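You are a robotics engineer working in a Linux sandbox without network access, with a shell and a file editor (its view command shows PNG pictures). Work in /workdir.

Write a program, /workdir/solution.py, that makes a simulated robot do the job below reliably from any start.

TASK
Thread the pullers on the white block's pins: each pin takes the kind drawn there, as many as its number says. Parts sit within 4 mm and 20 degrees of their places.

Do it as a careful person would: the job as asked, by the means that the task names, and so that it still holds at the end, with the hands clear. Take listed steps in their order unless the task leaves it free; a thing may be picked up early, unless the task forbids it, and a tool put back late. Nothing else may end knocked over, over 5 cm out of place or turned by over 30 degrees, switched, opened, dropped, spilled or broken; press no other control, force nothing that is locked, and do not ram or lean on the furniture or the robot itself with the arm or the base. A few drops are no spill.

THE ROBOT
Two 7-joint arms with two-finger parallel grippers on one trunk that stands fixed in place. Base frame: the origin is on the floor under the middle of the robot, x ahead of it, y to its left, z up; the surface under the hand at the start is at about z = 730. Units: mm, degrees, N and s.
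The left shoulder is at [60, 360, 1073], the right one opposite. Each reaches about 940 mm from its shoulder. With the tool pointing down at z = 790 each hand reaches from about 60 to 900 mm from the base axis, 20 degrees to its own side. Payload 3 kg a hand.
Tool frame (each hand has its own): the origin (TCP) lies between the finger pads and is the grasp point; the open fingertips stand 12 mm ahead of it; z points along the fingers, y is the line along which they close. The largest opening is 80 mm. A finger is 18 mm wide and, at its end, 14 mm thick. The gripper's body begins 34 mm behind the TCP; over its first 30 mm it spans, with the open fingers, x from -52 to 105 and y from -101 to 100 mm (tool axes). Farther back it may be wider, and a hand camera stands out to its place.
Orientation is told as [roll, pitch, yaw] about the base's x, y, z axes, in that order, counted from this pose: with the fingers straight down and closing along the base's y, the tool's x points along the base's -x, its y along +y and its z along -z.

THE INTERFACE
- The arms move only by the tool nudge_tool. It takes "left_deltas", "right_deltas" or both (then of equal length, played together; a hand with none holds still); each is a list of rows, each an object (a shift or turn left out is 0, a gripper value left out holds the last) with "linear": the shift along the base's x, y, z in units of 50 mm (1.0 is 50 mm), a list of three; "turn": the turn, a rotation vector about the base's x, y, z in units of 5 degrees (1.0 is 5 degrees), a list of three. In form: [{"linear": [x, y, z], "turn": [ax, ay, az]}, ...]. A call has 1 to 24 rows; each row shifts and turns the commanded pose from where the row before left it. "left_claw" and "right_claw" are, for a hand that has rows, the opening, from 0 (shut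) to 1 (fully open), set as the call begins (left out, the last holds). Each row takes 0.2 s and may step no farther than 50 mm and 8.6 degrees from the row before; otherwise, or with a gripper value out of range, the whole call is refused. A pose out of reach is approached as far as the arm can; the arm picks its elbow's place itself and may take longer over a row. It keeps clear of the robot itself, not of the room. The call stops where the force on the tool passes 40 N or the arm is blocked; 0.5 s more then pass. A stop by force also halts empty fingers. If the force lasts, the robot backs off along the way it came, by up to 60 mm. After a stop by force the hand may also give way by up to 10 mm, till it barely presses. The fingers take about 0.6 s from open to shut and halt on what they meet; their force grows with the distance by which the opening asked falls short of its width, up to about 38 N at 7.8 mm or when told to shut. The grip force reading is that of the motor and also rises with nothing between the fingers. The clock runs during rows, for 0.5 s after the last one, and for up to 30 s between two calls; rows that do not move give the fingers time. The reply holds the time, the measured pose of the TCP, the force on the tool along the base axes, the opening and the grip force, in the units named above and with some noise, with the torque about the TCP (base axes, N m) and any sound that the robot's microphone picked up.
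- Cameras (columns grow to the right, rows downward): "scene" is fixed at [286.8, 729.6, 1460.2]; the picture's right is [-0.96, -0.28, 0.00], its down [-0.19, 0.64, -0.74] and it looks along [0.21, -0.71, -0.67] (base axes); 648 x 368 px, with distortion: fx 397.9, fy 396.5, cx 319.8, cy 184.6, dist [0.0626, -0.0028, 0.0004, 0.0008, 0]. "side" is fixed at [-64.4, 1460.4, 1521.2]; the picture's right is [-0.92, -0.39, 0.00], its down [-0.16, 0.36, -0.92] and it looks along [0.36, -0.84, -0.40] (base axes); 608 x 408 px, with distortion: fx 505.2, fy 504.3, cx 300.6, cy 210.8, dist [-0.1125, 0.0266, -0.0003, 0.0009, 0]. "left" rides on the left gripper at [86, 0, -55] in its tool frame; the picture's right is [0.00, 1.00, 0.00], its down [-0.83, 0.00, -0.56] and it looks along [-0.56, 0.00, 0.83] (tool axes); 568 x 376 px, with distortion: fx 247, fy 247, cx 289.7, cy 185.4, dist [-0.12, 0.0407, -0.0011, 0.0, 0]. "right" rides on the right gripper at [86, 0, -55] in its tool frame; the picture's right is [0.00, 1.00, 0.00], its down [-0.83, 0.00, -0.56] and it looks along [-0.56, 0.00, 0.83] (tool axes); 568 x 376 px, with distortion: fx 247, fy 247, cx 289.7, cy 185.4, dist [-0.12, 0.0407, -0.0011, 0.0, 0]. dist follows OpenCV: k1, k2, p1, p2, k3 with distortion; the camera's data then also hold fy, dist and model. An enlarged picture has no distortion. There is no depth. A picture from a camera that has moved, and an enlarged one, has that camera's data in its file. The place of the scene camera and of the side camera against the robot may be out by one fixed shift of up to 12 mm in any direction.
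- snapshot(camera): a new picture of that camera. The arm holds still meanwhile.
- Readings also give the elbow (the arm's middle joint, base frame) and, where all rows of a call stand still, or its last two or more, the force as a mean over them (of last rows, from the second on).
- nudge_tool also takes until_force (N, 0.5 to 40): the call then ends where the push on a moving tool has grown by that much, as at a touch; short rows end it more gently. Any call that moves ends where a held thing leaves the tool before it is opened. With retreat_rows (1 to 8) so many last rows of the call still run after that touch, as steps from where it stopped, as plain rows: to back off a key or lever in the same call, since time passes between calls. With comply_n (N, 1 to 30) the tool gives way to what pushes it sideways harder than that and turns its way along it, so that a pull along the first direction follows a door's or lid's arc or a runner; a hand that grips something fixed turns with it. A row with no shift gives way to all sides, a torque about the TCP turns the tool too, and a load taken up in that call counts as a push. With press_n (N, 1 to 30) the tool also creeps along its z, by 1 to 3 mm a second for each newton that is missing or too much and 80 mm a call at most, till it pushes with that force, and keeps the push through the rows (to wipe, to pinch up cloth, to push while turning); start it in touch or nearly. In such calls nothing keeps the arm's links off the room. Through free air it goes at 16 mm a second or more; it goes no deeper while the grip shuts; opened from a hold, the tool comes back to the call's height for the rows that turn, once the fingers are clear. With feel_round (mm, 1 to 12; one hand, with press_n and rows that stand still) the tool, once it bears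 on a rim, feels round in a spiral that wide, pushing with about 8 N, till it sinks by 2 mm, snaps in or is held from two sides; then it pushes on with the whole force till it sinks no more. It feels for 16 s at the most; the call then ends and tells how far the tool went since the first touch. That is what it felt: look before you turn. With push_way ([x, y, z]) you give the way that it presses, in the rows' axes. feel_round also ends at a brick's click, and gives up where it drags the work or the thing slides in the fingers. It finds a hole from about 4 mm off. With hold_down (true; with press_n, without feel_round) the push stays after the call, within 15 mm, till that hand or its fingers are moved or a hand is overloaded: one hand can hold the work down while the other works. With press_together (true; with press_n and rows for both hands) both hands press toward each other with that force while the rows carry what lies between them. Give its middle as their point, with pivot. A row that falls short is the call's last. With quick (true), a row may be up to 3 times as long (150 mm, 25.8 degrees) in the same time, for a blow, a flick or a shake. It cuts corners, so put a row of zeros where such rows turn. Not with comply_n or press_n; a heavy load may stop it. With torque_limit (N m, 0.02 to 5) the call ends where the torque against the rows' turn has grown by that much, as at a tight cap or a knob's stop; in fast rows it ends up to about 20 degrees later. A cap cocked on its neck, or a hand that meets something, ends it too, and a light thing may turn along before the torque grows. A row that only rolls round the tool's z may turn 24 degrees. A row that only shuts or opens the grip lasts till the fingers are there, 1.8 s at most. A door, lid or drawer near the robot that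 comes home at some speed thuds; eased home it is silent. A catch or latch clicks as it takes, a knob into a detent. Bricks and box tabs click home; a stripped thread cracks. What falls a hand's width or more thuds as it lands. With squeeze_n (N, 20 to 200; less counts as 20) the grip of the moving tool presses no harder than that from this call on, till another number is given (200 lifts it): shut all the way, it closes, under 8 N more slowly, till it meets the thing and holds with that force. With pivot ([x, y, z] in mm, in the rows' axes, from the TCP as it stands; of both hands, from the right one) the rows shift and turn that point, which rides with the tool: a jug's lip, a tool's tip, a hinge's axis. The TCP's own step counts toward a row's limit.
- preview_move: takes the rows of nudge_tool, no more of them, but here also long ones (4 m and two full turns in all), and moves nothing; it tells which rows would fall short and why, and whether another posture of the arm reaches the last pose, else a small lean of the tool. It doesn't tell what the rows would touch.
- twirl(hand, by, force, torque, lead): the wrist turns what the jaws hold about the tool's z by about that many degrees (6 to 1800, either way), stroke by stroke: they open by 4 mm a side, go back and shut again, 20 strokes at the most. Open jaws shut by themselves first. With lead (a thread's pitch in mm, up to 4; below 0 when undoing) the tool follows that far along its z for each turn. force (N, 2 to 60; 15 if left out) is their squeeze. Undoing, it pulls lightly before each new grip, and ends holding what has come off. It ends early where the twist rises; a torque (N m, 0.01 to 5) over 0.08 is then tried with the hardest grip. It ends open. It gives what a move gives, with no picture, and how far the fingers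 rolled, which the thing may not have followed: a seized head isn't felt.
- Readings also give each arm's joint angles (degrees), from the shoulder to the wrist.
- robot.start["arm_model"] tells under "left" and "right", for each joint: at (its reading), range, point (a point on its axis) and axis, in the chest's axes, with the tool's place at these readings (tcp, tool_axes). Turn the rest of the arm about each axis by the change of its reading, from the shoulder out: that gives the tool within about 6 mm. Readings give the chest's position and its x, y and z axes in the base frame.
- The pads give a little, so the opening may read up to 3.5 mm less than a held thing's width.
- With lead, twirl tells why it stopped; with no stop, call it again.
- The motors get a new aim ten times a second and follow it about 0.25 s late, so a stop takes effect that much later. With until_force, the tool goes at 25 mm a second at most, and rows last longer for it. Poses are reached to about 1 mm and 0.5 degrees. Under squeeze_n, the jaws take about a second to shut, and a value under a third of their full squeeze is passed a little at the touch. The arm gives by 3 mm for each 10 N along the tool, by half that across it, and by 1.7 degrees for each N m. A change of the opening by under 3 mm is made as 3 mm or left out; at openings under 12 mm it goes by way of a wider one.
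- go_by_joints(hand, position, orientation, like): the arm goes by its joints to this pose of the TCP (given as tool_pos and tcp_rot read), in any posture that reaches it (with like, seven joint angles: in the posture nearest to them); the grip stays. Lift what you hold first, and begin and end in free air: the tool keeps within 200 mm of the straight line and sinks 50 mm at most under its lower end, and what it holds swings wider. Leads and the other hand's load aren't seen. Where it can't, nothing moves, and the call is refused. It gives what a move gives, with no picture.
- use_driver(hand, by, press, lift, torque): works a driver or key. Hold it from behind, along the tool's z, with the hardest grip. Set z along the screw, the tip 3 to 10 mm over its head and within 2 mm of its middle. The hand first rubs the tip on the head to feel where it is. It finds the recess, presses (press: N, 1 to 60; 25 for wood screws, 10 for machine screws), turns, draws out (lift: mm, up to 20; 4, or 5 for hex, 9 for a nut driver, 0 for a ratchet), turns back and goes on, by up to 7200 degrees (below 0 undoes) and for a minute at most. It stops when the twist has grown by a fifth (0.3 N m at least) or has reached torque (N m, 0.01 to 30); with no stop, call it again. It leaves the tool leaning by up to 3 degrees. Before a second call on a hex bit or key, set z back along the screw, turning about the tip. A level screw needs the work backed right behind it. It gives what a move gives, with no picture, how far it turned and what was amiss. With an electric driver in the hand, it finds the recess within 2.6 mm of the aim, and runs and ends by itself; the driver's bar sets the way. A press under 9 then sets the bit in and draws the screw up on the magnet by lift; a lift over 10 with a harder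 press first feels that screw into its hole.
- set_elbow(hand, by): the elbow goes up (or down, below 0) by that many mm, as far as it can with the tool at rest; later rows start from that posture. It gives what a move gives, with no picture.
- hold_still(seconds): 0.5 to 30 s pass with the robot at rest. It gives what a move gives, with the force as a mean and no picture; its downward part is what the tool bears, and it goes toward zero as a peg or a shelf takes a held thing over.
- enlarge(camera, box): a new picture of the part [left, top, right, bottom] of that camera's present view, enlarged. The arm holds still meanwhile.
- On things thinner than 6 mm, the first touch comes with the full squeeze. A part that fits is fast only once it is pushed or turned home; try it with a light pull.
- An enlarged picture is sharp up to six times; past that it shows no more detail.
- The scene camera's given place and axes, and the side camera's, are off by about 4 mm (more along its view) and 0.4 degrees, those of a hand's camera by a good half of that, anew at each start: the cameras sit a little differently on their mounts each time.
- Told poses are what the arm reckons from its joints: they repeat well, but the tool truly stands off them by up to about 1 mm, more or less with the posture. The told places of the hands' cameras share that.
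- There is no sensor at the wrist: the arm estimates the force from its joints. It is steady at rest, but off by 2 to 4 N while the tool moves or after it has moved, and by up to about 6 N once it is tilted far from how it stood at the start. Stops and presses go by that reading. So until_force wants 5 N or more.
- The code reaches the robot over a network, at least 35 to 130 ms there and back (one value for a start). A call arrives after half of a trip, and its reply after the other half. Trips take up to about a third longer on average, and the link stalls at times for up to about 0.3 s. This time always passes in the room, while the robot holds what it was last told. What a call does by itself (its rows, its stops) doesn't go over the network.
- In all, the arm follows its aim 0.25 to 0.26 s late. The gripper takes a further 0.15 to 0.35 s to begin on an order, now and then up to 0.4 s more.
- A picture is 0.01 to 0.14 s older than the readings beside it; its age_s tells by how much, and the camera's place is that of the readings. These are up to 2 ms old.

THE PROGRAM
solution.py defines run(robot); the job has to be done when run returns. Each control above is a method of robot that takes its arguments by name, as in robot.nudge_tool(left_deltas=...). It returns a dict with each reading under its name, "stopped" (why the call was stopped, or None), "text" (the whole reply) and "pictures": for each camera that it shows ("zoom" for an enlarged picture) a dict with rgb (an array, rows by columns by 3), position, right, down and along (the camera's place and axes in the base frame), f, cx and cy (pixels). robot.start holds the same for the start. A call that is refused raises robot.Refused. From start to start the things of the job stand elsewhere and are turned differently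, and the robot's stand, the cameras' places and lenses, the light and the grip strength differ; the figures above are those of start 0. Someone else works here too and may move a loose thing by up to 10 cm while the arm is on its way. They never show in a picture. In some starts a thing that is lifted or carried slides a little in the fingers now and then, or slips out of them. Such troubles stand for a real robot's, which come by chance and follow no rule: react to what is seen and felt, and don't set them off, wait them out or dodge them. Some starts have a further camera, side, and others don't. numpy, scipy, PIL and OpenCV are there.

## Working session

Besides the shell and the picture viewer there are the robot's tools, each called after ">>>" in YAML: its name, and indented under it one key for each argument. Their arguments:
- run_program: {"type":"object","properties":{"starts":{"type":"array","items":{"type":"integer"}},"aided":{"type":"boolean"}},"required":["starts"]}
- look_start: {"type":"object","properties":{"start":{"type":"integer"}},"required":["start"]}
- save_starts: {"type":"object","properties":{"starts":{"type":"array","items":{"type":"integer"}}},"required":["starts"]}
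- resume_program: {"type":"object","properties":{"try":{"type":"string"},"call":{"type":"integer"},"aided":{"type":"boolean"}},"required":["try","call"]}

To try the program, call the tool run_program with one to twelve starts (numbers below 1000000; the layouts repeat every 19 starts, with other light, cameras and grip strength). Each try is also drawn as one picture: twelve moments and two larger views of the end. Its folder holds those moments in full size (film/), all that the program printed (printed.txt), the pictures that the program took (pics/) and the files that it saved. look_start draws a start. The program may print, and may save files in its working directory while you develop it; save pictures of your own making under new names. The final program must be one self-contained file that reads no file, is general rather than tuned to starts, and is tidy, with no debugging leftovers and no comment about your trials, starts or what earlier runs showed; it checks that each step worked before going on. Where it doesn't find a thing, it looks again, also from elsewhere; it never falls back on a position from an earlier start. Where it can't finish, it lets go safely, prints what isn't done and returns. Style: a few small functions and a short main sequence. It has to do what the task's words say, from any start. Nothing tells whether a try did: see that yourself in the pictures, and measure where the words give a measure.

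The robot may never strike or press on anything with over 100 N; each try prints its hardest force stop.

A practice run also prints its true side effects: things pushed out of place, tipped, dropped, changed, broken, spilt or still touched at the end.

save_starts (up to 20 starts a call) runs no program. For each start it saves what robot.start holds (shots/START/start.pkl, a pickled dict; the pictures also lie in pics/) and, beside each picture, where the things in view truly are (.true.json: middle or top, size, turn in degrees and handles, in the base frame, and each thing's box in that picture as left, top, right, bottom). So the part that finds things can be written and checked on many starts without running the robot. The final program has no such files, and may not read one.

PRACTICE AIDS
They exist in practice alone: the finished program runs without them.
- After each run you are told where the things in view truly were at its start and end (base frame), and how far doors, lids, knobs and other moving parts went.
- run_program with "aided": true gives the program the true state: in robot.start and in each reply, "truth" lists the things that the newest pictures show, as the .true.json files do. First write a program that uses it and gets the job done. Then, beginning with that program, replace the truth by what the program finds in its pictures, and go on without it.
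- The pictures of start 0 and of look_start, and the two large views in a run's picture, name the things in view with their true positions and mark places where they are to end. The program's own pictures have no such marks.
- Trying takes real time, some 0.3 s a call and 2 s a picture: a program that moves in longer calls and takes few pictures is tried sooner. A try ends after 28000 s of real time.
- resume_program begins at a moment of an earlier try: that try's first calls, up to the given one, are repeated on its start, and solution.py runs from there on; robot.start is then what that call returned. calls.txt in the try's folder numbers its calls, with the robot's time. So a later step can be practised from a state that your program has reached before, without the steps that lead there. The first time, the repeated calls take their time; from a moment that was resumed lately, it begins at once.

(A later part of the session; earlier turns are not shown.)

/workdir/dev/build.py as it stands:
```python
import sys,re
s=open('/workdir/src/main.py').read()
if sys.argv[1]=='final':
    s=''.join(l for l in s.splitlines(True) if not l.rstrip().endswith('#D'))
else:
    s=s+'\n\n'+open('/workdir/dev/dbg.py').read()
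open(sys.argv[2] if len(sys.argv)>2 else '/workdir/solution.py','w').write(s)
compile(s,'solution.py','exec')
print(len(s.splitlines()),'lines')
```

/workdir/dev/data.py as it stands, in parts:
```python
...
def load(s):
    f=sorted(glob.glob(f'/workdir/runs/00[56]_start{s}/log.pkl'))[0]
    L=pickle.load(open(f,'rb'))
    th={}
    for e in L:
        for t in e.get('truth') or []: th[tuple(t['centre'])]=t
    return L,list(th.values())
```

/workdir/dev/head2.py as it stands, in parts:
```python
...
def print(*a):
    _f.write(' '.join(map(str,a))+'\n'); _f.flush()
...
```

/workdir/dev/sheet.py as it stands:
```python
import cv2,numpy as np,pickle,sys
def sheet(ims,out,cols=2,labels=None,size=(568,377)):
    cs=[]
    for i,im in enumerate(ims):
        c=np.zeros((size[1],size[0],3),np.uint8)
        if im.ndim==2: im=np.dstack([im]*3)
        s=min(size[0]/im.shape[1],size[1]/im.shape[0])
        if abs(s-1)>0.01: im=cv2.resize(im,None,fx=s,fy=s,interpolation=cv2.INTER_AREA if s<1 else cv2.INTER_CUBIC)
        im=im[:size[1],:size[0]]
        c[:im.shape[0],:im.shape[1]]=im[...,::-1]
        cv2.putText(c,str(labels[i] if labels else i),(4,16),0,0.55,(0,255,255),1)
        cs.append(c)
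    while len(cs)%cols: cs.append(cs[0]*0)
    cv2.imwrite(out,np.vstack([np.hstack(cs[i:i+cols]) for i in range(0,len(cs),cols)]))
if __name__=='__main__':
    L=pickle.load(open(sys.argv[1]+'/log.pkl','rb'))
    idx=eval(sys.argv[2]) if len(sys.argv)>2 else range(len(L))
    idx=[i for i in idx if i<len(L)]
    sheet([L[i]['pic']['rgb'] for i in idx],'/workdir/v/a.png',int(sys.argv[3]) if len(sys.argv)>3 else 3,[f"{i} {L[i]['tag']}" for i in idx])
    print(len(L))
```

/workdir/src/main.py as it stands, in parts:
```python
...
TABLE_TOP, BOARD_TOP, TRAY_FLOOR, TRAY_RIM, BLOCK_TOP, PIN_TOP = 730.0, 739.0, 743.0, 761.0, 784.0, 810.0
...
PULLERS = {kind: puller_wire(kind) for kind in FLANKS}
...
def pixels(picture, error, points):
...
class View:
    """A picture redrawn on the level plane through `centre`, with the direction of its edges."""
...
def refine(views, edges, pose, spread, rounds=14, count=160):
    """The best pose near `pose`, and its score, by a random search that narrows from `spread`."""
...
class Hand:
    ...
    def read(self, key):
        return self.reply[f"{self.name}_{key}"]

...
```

```bash
cd /workdir; cmp solution.py runs/023_start19000/solution.py && echo identical; for d in runs/023_start*; do echo "${d#runs/} printed=$(wc -c < $d/printed.txt) wide looks=$(grep -c snapshot $d/calls.txt)"; done; cat runs/023_start*/printed.txt; OMP_NUM_THREADS=1 python3 dev/heights.py 23 | sed 's/ layers//g; s/rays //g; s/ apart//g; s/want //g'; python3 - <<'E'
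import sys,glob,cv2
sys.path[:0]=['/workdir/dev']
from sheet import sheet
num=lambda x:int(x.split('/')[-1].split('_')[0])
ims=[];lab=[];rows=[]
for f in sorted(glob.glob('/workdir/runs/023_start*')):
    s=f.split('start')[-1]
    z=sorted(glob.glob(f+'/pics/*_zoom.png'),key=num)
    ims.append(cv2.imread(z[-3])[...,::-1].copy()); lab.append(s)
    ims.append(cv2.imread(sorted(glob.glob(f+'/film/*'))[-1])[...,::-1].copy()); lab.append(f'{s} end')
    P=sorted([x for x in glob.glob(f+'/pics/*.png') if '/000_' not in x],key=num)
    for i in [i for i,x in enumerate(P) if 'zoom' not in x][12:-1]:
        rows+=[(cv2.imread(P[j])[...,::-1].copy(),f'{s} #{num(P[j])}') for j in (i-3,i-2,i-1,i+2,i+3)]
sheet(ims,'/workdir/v/a.png',4,lab,size=(440,270))
if rows: sheet([r[0] for r in rows],'/workdir/v/b.png',5,[r[1] for r in rows],size=(280,186))
print(len(rows)//5,'extra looks')
E
```

```text
identical
023_start114006 printed=0 wide looks=13
023_start133007 printed=0 wide looks=13
023_start152009 printed=0 wide looks=14
023_start171012 printed=0 wide looks=13
023_start19000 printed=0 wide looks=14
023_start190014 printed=0 wide looks=13
023_start209016 printed=0 wide looks=13
023_start228017 printed=0 wide looks=13
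023_start38001 printed=0 wide looks=15
023_start57002 printed=0 wide looks=13
023_start76004 printed=0 wide looks=13
023_start95005 printed=0 wide looks=14
114006 2: 2.03 (11 deg), yaw -90, off -0.6 +0.4 | 3: 3.09 (23 deg), yaw -90, off -0.1 +1.0 | 1: 1.39 (2 deg), yaw -90, off -1.3 +0.5
133007 2: 2.42 (11 deg), yaw -90, off -0.1 -0.1 | 3: 3.12 (23 deg), yaw -89, off +0.7 +0.3 | 1: 1.00 (9 deg), yaw -90, off -0.9 +0.9
152009 2: 1.98 (11 deg), yaw -91, off -0.0 -1.0 | 3: 3.01 (23 deg), yaw -90, off +0.7 +0.5 | 1: 1.02 (9 deg), yaw -90, off -0.9 +1.1
171012 2: 2.65 (12 deg), yaw -90, off -1.5 -2.4 | 3: 3.65 (22 deg), yaw -89, off -0.5 -0.2 | 1: 1.29 (4 deg), yaw -91, off -1.6 -0.2
19000 2: 2.36 (11 deg), yaw -89, off +0.3 -0.5 | 3: 2.99 (24 deg), yaw -90, off +0.6 -1.5 | 1: 1.23 (8 deg), yaw -90, off -0.7 -1.0
190014 2: 3.21 (12 deg), yaw -90, off -1.9 -2.4 | 3: 3.19 (24 deg), yaw -91, off -0.3 -1.2 | 1: 1.18 (9 deg), yaw -90, off -0.7 -0.3
209016 2: 2.74 (11 deg), yaw -91, off -1.6 -0.8 | 3: 3.04 (28 deg), yaw -90, off -0.1 -1.4 | 1: 1.18 (13 deg), yaw -89, off -0.4 +1.1
228017 2: 2.12 (11 deg), yaw -90, off -0.2 -0.8 | 3: 3.20 (23 deg), yaw -90, off +0.5 +0.7 | 1: 0.05 (2 deg), yaw -91, off -0.1 -1.1
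38001 2: 2.17 (11 deg), yaw -90, off +0.3 -0.9 | 3: 3.18 (28 deg), yaw -91, off -0.7 -0.8 | 1: 1.07 (20 deg), yaw -90, off -1.5 +1.1
57002 2: 2.31 (12 deg), yaw -95, off -2.1 -0.7 | 3: 3.08 (24 deg), yaw -89, off +0.3 +0.8 | 1: 1.19 (9 deg), yaw -91, off -1.0 +0.5
76004 2: 3.33 (11 deg), yaw -90, off -2.9 -2.0 | 3: 3.04 (21 deg), yaw -90, off -0.3 +1.3 | 1: 1.15 (4 deg), yaw -91, off -1.1 +1.2
95005 2: 2.31 (11 deg), yaw -90, off -0.5 -2.1 | 3: 3.07 (23 deg), yaw -90, off -0.3 -0.3 | 1: 0.84 (9 deg), yaw -90, off +0.2 -1.1
5 extra looks
```

View /workdir/v/a.png

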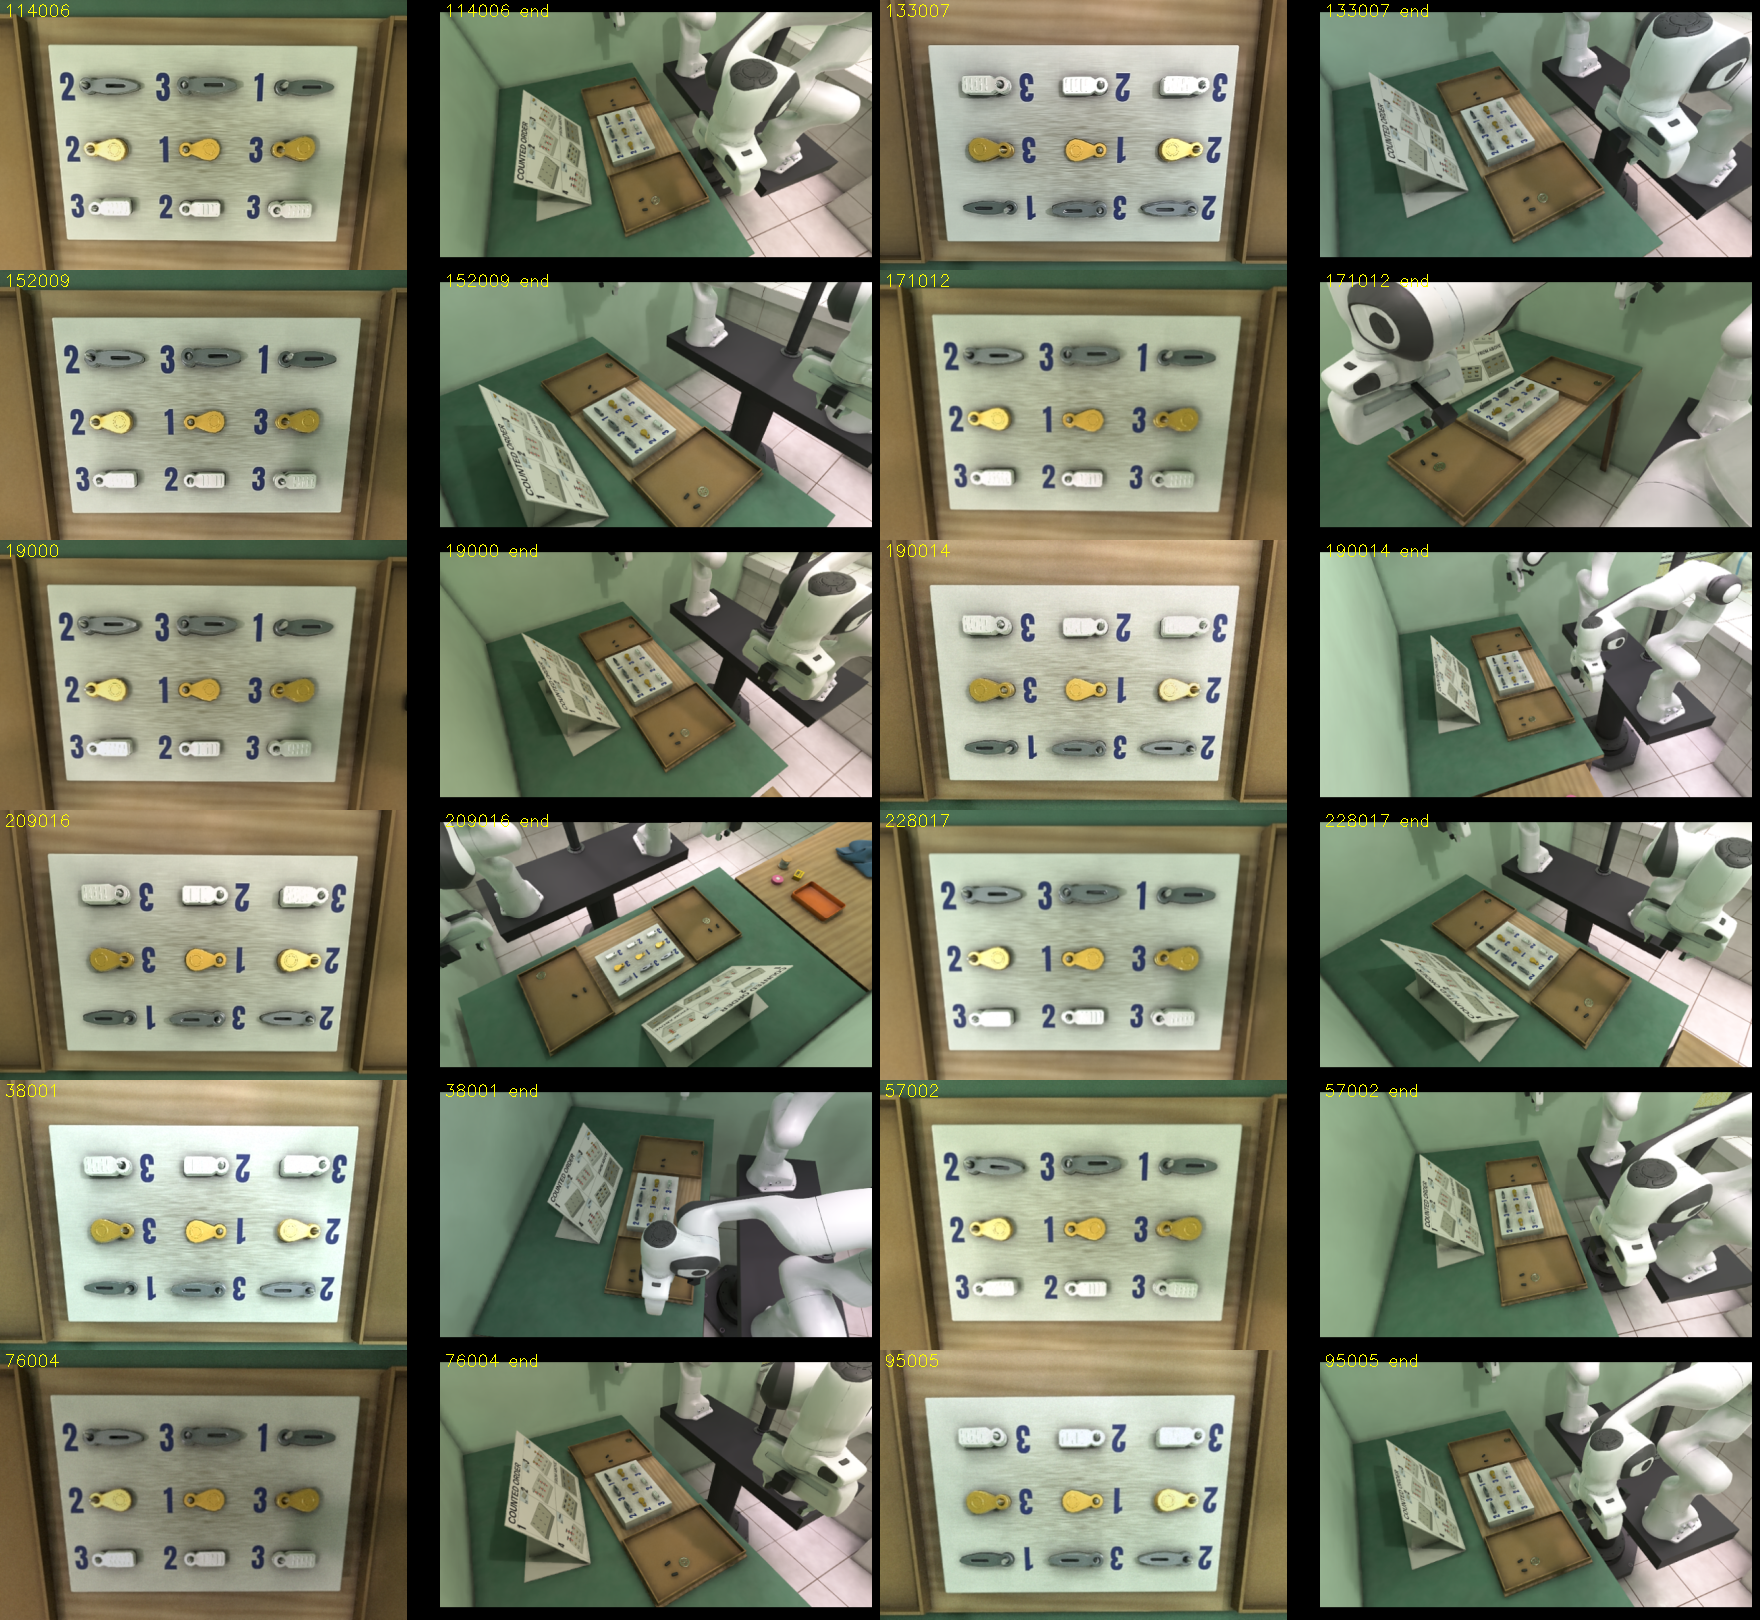

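View /workdir/v/b.png

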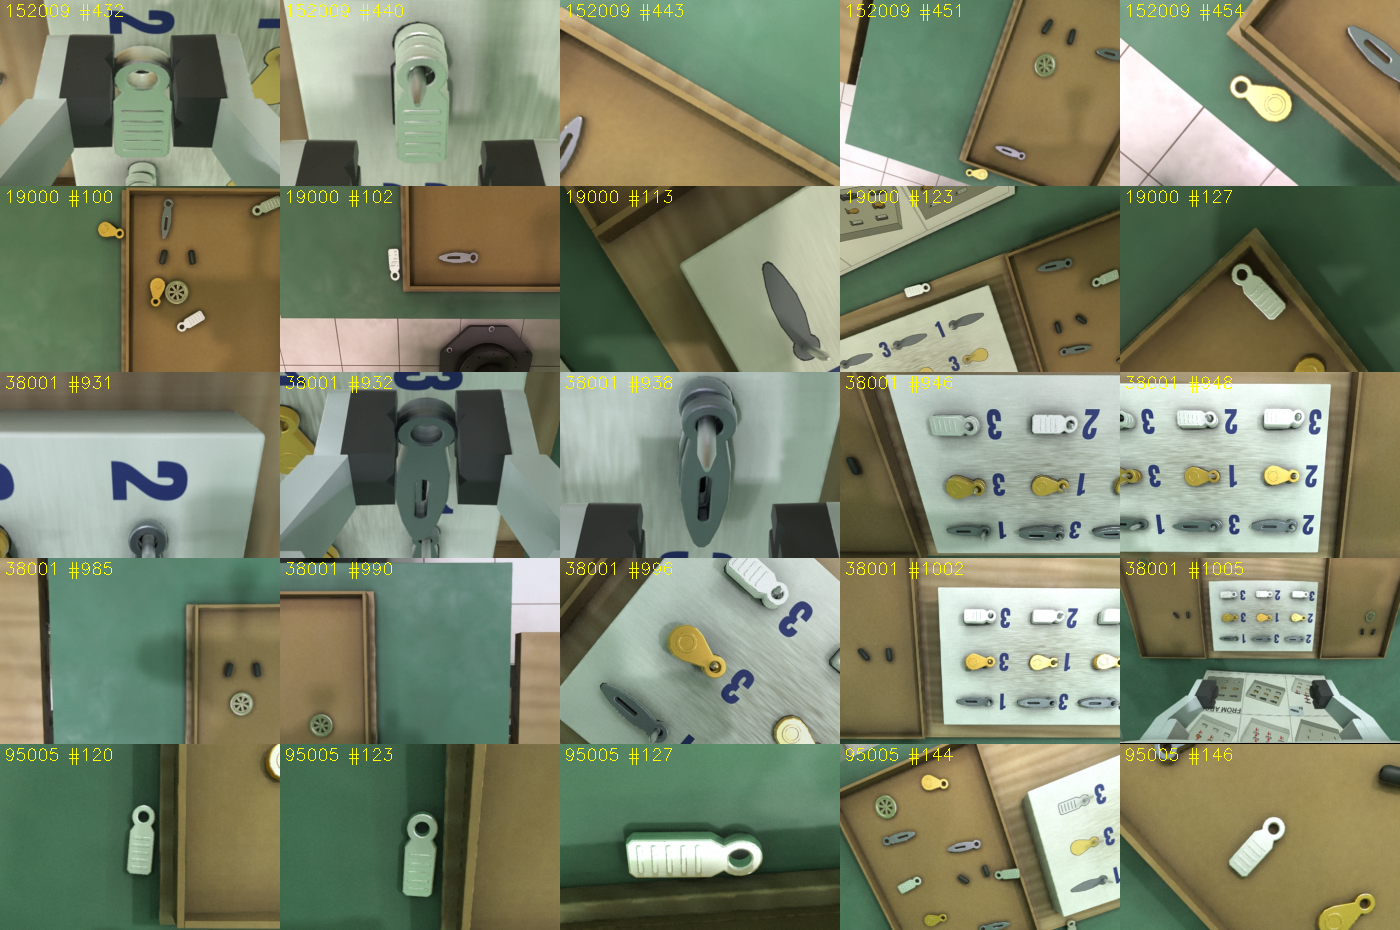

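```bash
cd /workdir && cat > dev/layers.py <<'E'
import sys,glob,json,cv2,numpy as np
from multiprocessing import Pool
sys.path[:0]=['/workdir/src','/workdir/dev']
from lib import *
BL={0:(640,-75),1:(540,-125),2:(640,-25),3:(640,-75),4:(640,75),5:(590,-25),6:(590,25),7:(590,-125),8:(590,-25),9:(690,-125),10:(640,-75),11:(670,-75),12:(640,-25),13:(590,25),14:(640,-125),15:(690,25),16:(590,-75),17:(590,25),18:(590,25)}
def one(f):
    s=int(f.split('start')[-1]); b=np.r_[BL[s%19],BLOCK_TOP]; res={2:[],3:[],1:[]}
    for x in sorted(glob.glob(f+'/pics/*_zoom.json'),key=lambda x:int(x.split('/')[-1].split('_')[0])):
        p={k:(np.array(v) if isinstance(v,list) else v) for k,v in json.load(open(x)).items()}
        if not 860<p['position'][2]<896: continue
        for dy,want in zip((107.5,15.7,-76.2),(2,3,1)):
            pin=b+(58,dy,0)
            if abs(p['position'][0]-pin[0])>12 or abs(abs(p['position'][1]-pin[1]-3)-86)>8: continue
            c=pin+(0,-20,8); px=pixels(p,np.zeros(6),c[None])[0]
            if not(100<px[0]<468 and 40<px[1]<336): continue
            p['rgb']=cv2.imread(x[:-5]+'.png')[...,::-1].copy()
            v=View(p,np.zeros(6),c,40)
            fits=[refine([v],PULLERS['long'],np.r_[pin+(0,0,z),-90,0,0],(2.5,3,1.5,2,0,0)) for z in (0,5,10)]
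            pose,sc=max(fits,key=lambda t:t[1])
            if sc>0.4: res[want].append(round(float(pose[2]-BLOCK_TOP),1))
    ok=all(len(v)==k for k,v in res.items())
    return f"{s} {'ok ' if ok else 'CHECK'} {res}"
if __name__=='__main__':
    with Pool(4) as P: print('\n'.join(P.map(one,sorted(glob.glob('/workdir/runs/02[123]_start*')))))
E
OMP_NUM_THREADS=1 python3 dev/layers.py
```

```text
304 CHECK {2: [], 3: [11.1], 1: []}
305 CHECK {2: [2.4], 3: [], 1: [-5.7]}
306 CHECK {2: [1.4], 3: [-3.2, 7.8], 1: []}
307 CHECK {2: [], 3: [], 1: []}
308 CHECK {2: [], 3: [2.7, 10.9], 1: []}
309 CHECK {2: [6.4], 3: [3.0, 4.0], 1: [0.8]}
310 CHECK {2: [4.1], 3: [0.7, 4.8, 9.1], 1: []}
311 CHECK {2: [], 3: [0.8, 4.9, 8.5], 1: []}
312 CHECK {2: [], 3: [], 1: []}
313 CHECK {2: [0.2], 3: [], 1: [1.6]}
314 CHECK {2: [-3.8], 3: [], 1: []}
315 CHECK {2: [], 3: [], 1: [-2.2]}
316 CHECK {2: [], 3: [5.1], 1: [-3.5]}
317 CHECK {2: [], 3: [2.6, 6.3], 1: [-0.4]}
318 CHECK {2: [0.6, 5.1], 3: [], 1: []}
319 CHECK {2: [3.1], 3: [2.9], 1: [0.5]}
320 CHECK {2: [-3.2], 3: [6.3], 1: []}
321 CHECK {2: [1.6], 3: [-1.0], 1: []}
322 CHECK {2: [4.7, 9.1], 3: [-2.9], 1: []}
4107 CHECK {2: [-0.7, 3.1], 3: [4.2, 4.3], 1: [2.8]}
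5119 CHECK {2: [], 3: [9.0], 1: [-1.4]}
60031 CHECK {2: [], 3: [2.0, 7.9], 1: []}
70007 CHECK {2: [], 3: [7.3], 1: [1.5]}
812018 CHECK {2: [-0.2, 4.8], 3: [], 1: []}
114006 CHECK {2: [], 3: [7.2], 1: [1.9]}
133007 CHECK {2: [], 3: [2.2, 12.1], 1: []}
152009 CHECK {2: [], 3: [9.7], 1: [1.1]}
171012 CHECK {2: [4.0, 8.6], 3: [], 1: []}
19000 CHECK {2: [], 3: [1.8, 5.2, 10.2], 1: [3.9]}
190014 CHECK {2: [], 3: [], 1: [6.5]}
209016 CHECK {2: [-1.4], 3: [-2.0], 1: [1.9]}
228017 CHECK {2: [], 3: [1.9, 7.8], 1: []}
38001 CHECK {2: [5.0], 3: [], 1: []}
57002 CHECK {2: [4.8], 3: [3.7, 2.3, 8.0], 1: []}
76004 CHECK {2: [-1.8], 3: [-7.0], 1: []}
95005 CHECK {2: [], 3: [], 1: []}
```

```bash
cd /workdir && cat > dev/layers.py <<'E'
import sys,glob,json,cv2,numpy as np
from multiprocessing import Pool
sys.path[:0]=['/workdir/src','/workdir/dev']
from lib import *
BL={0:(640,-75),1:(540,-125),2:(640,-25),3:(640,-75),4:(640,75),5:(590,-25),6:(590,25),7:(590,-125),8:(590,-25),9:(690,-125),10:(640,-75),11:(670,-75),12:(640,-25),13:(590,25),14:(640,-125),15:(690,25),16:(590,-75),17:(590,25),18:(590,25)}
def one(f):
    s=int(f.split('start')[-1]); b=np.r_[BL[s%19],BLOCK_TOP]; res={2:[],3:[],1:[]}; files={2:[],3:[],1:[]}
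    X=sorted(glob.glob(f+'/pics/*_zoom.json'),key=lambda x:int(x.split('/')[-1].split('_')[0]))
    P=[{k:(np.array(v) if isinstance(v,list) else v) for k,v in json.load(open(x)).items()} for x in X]
    for i in range(len(P)-2):
        a,h,p=P[i:i+3]
        # the digit and the held puller are pictured from one place; the next picture follows the release
        if np.linalg.norm(a['position']-h['position'])>0.5 or a['position'][2]>930: continue
        for dy,want in zip((107.5,15.7,-76.2),(2,3,1)):
            pin=b+(58,dy,0)
            if abs(a['position'][0]-pin[0])>25 or min(abs(a['position'][1]-pin[1]-21-np.array([-38,38])))>7: continue
            if np.linalg.norm(pixels(a,np.zeros(6),(pin+(0,21,0))[None])[0]-(284,188))>110: continue
            p['rgb']=cv2.imread(X[i+2][:-5]+'.png')[...,::-1].copy()
            v=View(p,np.zeros(6),pin+(0,-20,8),45)
            fits=[refine([v],PULLERS['long'],np.r_[pin+(0,y,z),-90,0,0],(2.5,2.5,2,2,0,0),20,240) for z in (0,5,10) for y in (-4,0,4)]
            pose,sc=max(fits,key=lambda t:t[1])
            res[want].append((round(float(pose[2]-BLOCK_TOP)),round(float(sc),1))); files[want].append(X[i+2][:-5]+'.png')
    return s,res,files
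if __name__=='__main__':
    with Pool(4) as Q: R=Q.map(one,sorted(glob.glob('/workdir/runs/02[123]_start*')))
    for s,res,_ in R:
        print(s,'ok' if all(len(v)==k for k,v in res.items()) else 'CHECK',' | '.join(f"{k}: "+' '.join(f'{z}'+('?' if sc<0.4 else '') for z,sc in v) for k,v in res.items()))
    ims=[];lab=[]
    for s,res,files in R:
        if s in (76004,190014,171012):
            for k,v in files.items():
                for x in v: ims.append(cv2.imread(x)[...,::-1].copy()); lab.append(f'{s} pin {k}')
    sheet(ims,'/workdir/v/a.png',6,lab,size=(300,200))
E
OMP_NUM_THREADS=1 python3 dev/layers.py
```

```text
304 CHECK 2: 5 10 | 3: -2 4 | 1: 1
305 ok 2: 2 7 | 3: -7 -2 6 | 1: -6
306 ok 2: 1 6 | 3: -3 0 8 | 1: 1
307 ok 2: 2 6 | 3: -3 1 8 | 1: 2
308 CHECK 2: 4 9 | 3:  | 1: 1
309 ok 2: 2 6 | 3: 3 5 11 | 1: 3
310 CHECK 2: 0 4 | 3: 1 11 | 1: 2
311 ok 2: 4 8 | 3: -2 5 8 | 1: -2
312 ok 2: 6 6 | 3: 2 8 13 | 1: 6
313 CHECK 2: 0 4 | 3: 0 9 | 1: 2
314 ok 2: -4 1 | 3: -3 1 6 | 1: -3
315 CHECK 2: 6 | 3: 1 2 7 | 1: -3
316 CHECK 2: 8 | 3: -4 | 1: -3
317 ok 2: 1 5 | 3: 1 6 9 | 1: 0
318 ok 2: 1 5 | 3: -2 2 8 | 1: 1
319 CHECK 2: 3 7 | 3: 3 7 | 1: 0
320 CHECK 2: -3 | 3: 0 1 6 | 1: -2
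321 CHECK 2: 2 6 | 3: -1 4 | 1: -2
322 ok 2: 5 9 | 3: -3 -1 3 | 1: -4
4107 CHECK 2: -1 | 3: 3 8 9 | 1: -2
5119 CHECK 2: 10 | 3: 2 4 9 | 1: -2
60031 CHECK 2: 6 | 3: 0 3 | 1: 2
70007 CHECK 2: 4 | 3: 3 8 12 | 1: 3
812018 CHECK 2: 5 | 3: 0 4 10 | 1: 4
114006 CHECK 2: -2 | 3: 7 12 | 1: 2
133007 ok 2: 4 8 | 3: 1 6 12 | 1: 2
152009 ok 2: 2 7 | 3: -2 6 9 | 1: 1
171012 ok 2: 4 9 | 3: 6 13 16 | 1: 5
19000 CHECK 2: 2 | 3: 1 5 10 | 1: 4
190014 ok 2: 5 10 | 3: 3 8 14 | 1: 6
209016 ok 2: -1 3 | 3: -2 3 6 | 1: 2
228017 ok 2: -1 4 | 3: -3 2 8 | 1: 0
38001 CHECK 2: 0 | 3: 0 3 8 | 1: -2
57002 CHECK 2: 9 | 3: 3 8 | 1: -1
76004 CHECK 2: -2 3 | 3:  | 1: -7
95005 CHECK 2: 4 | 3: 2 5 11 | 1: 2
```

View /workdir/v/a.png

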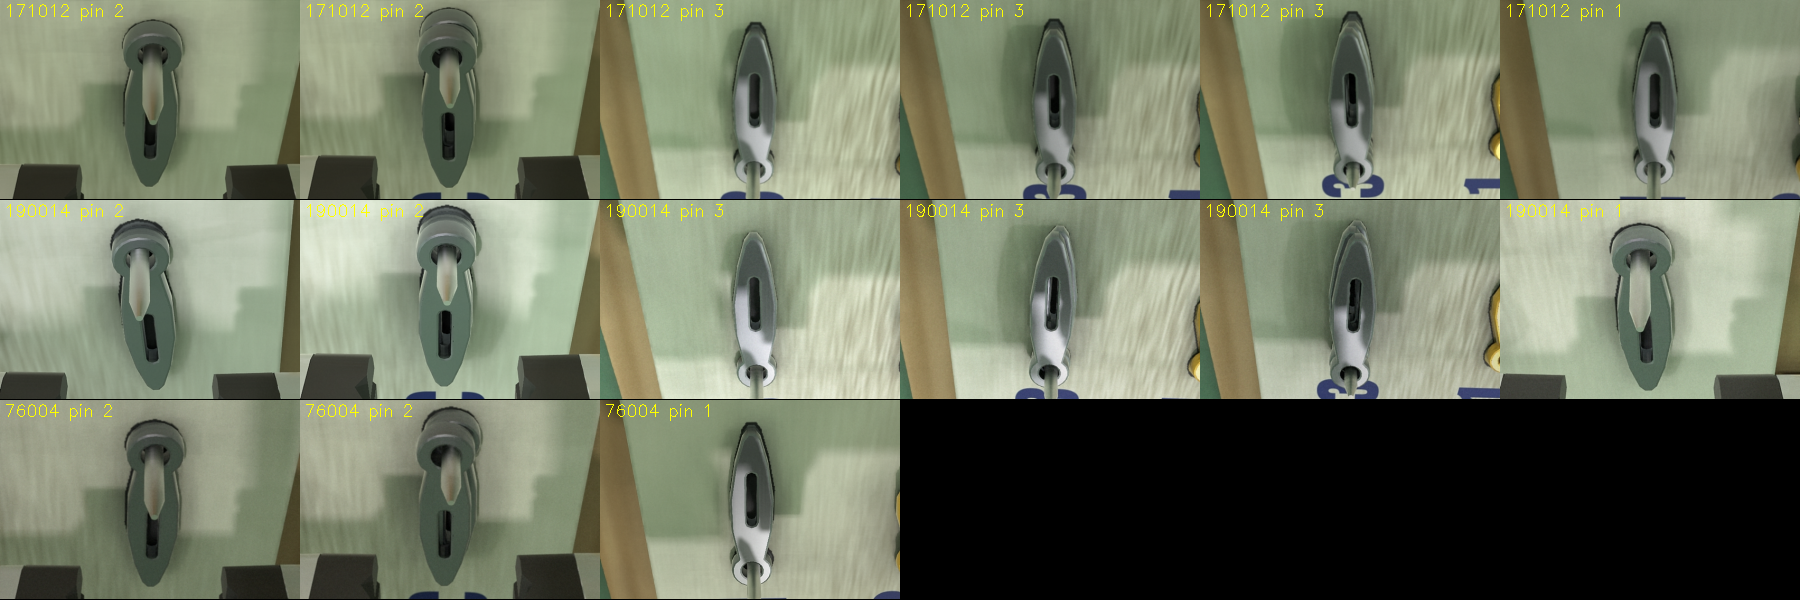

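```bash
cd /workdir && python3 - <<'E'
s=open('dev/layers.py').read()
a=s.index("        for dy,want in zip("); b=s.index("            p['rgb']=")
s=s[:a]+"""        ray=p['along']+p['right']*(284-p['cx'])/p['f']+p['down']*(188-p['cy'])/p['f']
        aim=p['position']+ray*(792-p['position'][2])/ray[2]
        for dy,want in zip((107.5,15.7,-76.2),(2,3,1)):
            pin=b+(58,dy,0)
            if abs(aim[0]-pin[0])>29 or abs(aim[1]-pin[1]+20)>46: continue
"""+s[b:]
open('dev/layers.py','w').write(s)
E
OMP_NUM_THREADS=1 python3 dev/layers.py
```

```text
304 CHECK 2: 5 10 | 3: -2 4 | 1: 1
305 ok 2: 2 7 | 3: -7 -2 6 | 1: -6
306 ok 2: 1 6 | 3: -3 0 8 | 1: 1
307 ok 2: 2 6 | 3: -3 1 8 | 1: 2
308 ok 2: 4 9 | 3: -2 1 9 | 1: 1
309 ok 2: 2 6 | 3: 3 5 11 | 1: 3
310 CHECK 2: 0 4 | 3: 1 11 | 1: 2
311 ok 2: 4 8 | 3: -2 5 8 | 1: -2
312 ok 2: 6 6 | 3: 2 8 13 | 1: 6
313 CHECK 2: 0 4 | 3: 0 9 | 1: 2
314 ok 2: -4 1 | 3: -3 1 6 | 1: -3
315 CHECK 2: 6 | 3: 1 2 7 | 1: -3
316 CHECK 2: 8 | 3: -4 | 1: -2
317 ok 2: 1 5 | 3: 3 6 9 | 1: 0
318 ok 2: 1 5 | 3: -2 1 8 | 1: 1
319 CHECK 2: 3 7 | 3: 3 7 | 1: 0
320 CHECK 2: -3 | 3: 0 1 6 | 1: -2
321 CHECK 2: 2 6 | 3: 0 4 | 1: -1
322 ok 2: 5 9 | 3: -3 -1 3 | 1: -4
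4107 CHECK 2: -1 | 3: 3 9 10 | 1: -2
5119 CHECK 2: 10 | 3: 2 4 9 | 1: -2
60031 CHECK 2: 6 | 3: 0 2 | 1: 2
70007 CHECK 2: 4 | 3: 3 7 12 | 1: 4
812018 CHECK 2: 5 | 3: 0 4 10 | 1: 4
114006 CHECK 2: -2 | 3: 7 12 | 1: 2
133007 ok 2: 3 8 | 3: 1 6 11 | 1: 2
152009 ok 2: 2 7 | 3: -2 3 9 | 1: 1
171012 ok 2: 4 9 | 3: 6 13 16 | 1: 5
19000 CHECK 2: 2 | 3: 1 5 10 | 1: 4
190014 ok 2: 5 11 | 3: 3 8 15 | 1: 6
209016 ok 2: -2 3 | 3: -2 3 8 | 1: 2
228017 ok 2: -1 4 | 3: -3 2 8 | 1: 0
38001 CHECK 2: 0 | 3: 0 3 8 | 1: -2
57002 CHECK 2: 9 | 3: 5 8 | 1: -1
76004 ok 2: -2 3 | 3: -7 -1 7 | 1: -8
95005 CHECK 2: 4 | 3: 2 5 11 | 1: 2
```

```bash
cd /workdir && sed -i "s/h\['position'\])>0.5/h['position'])>4/" dev/layers.py && OMP_NUM_THREADS=1 python3 dev/layers.py; python3 dev/build.py final /tmp/final_check.py && cmp /tmp/final_check.py solution.py && echo "solution.py is the tested final build"; grep -n -i "open(\|print(\|truth\|start [0-9]\|trial" solution.py
```

```text
304 ok 2: 5 10 | 3: -2 4 11 | 1: 1
305 ok 2: 2 7 | 3: -7 0 6 | 1: -6
306 ok 2: 1 6 | 3: -3 1 8 | 1: -1
307 ok 2: 2 6 | 3: -3 1 8 | 1: 2
308 ok 2: 4 9 | 3: -2 1 9 | 1: 1
309 ok 2: 2 6 | 3: 3 5 11 | 1: 3
310 ok 2: 0 4 | 3: 1 4 10 | 1: 2
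311 ok 2: 4 8 | 3: 2 5 8 | 1: -2
312 ok 2: 6 6 | 3: 2 8 13 | 1: 6
313 ok 2: 0 4 | 3: 0 4 9 | 1: 2
314 ok 2: -4 1 | 3: -3 1 6 | 1: -3
315 ok 2: 2 6 | 3: 1 2 7 | 1: -3
316 ok 2: 2 8 | 3: -4 1 4 | 1: -3
317 ok 2: 1 5 | 3: 3 3 9 | 1: 0
318 ok 2: 1 5 | 3: -2 3 8 | 1: 1
319 ok 2: 3 7 | 3: 3 7 12 | 1: 0
320 ok 2: -3 2 | 3: -1 0 6 | 1: -5
321 ok 2: 2 6 | 3: 0 4 10 | 1: -1
322 ok 2: 5 9 | 3: -3 -1 4 | 1: -4
4107 ok 2: -1 3 | 3: 3 8 9 | 1: -2
5119 ok 2: 1 10 | 3: 2 4 9 | 1: -1
60031 ok 2: 1 6 | 3: 0 2 9 | 1: 2
70007 ok 2: 4 9 | 3: 3 7 12 | 1: 2
812018 ok 2: 0 5 | 3: 0 4 10 | 1: 4
114006 ok 2: -2 2 | 3: 4 7 12 | 1: 2
133007 ok 2: 4 8 | 3: 2 6 11 | 1: 2
152009 ok 2: 2 7 | 3: -2 6 10 | 1: 1
171012 ok 2: 4 9 | 3: 6 13 16 | 1: 5
19000 ok 2: 2 8 | 3: 1 5 10 | 1: 4
190014 ok 2: 5 11 | 3: 3 8 15 | 1: 6
209016 ok 2: -1 3 | 3: -2 3 9 | 1: 2
228017 ok 2: -1 4 | 3: 0 2 9 | 1: 0
38001 ok 2: 0 5 | 3: 3 3 8 | 1: -2
57002 ok 2: 5 9 | 3: 1 4 8 | 1: -1
76004 ok 2: -2 3 | 3: -6 -1 6 | 1: -7
95005 ok 2: 4 9 | 3: 2 5 11 | 1: 2
1351 lines
solution.py is the tested final build
747:            print(f"A look was given up: {trouble}")
1027:        trials = np.array([pose, compose(lying, np.array([EYE_TO_GRIP, 0, FINGERTIP, 0, 0, 0])),
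1031:        if (table.lowest(wide, trials, openings) < table.lowest(bare, trials, openings) + 1).all():
1241:        print(f"Threading was cut short: {trouble}")
1293:            print(f"A move was cut short: {trouble}")
1333:        print(f"The {hand.name} hand did not get to its rest: {trouble}")
1344:            print("Not done: the block and its numbers could not be made out.")
1346:        print(f"Stopped early: {trouble}")
1351:            print(f"Not done: a pin for {pin.kind} pullers holds {pin.count} of {pin.wanted}.")
```

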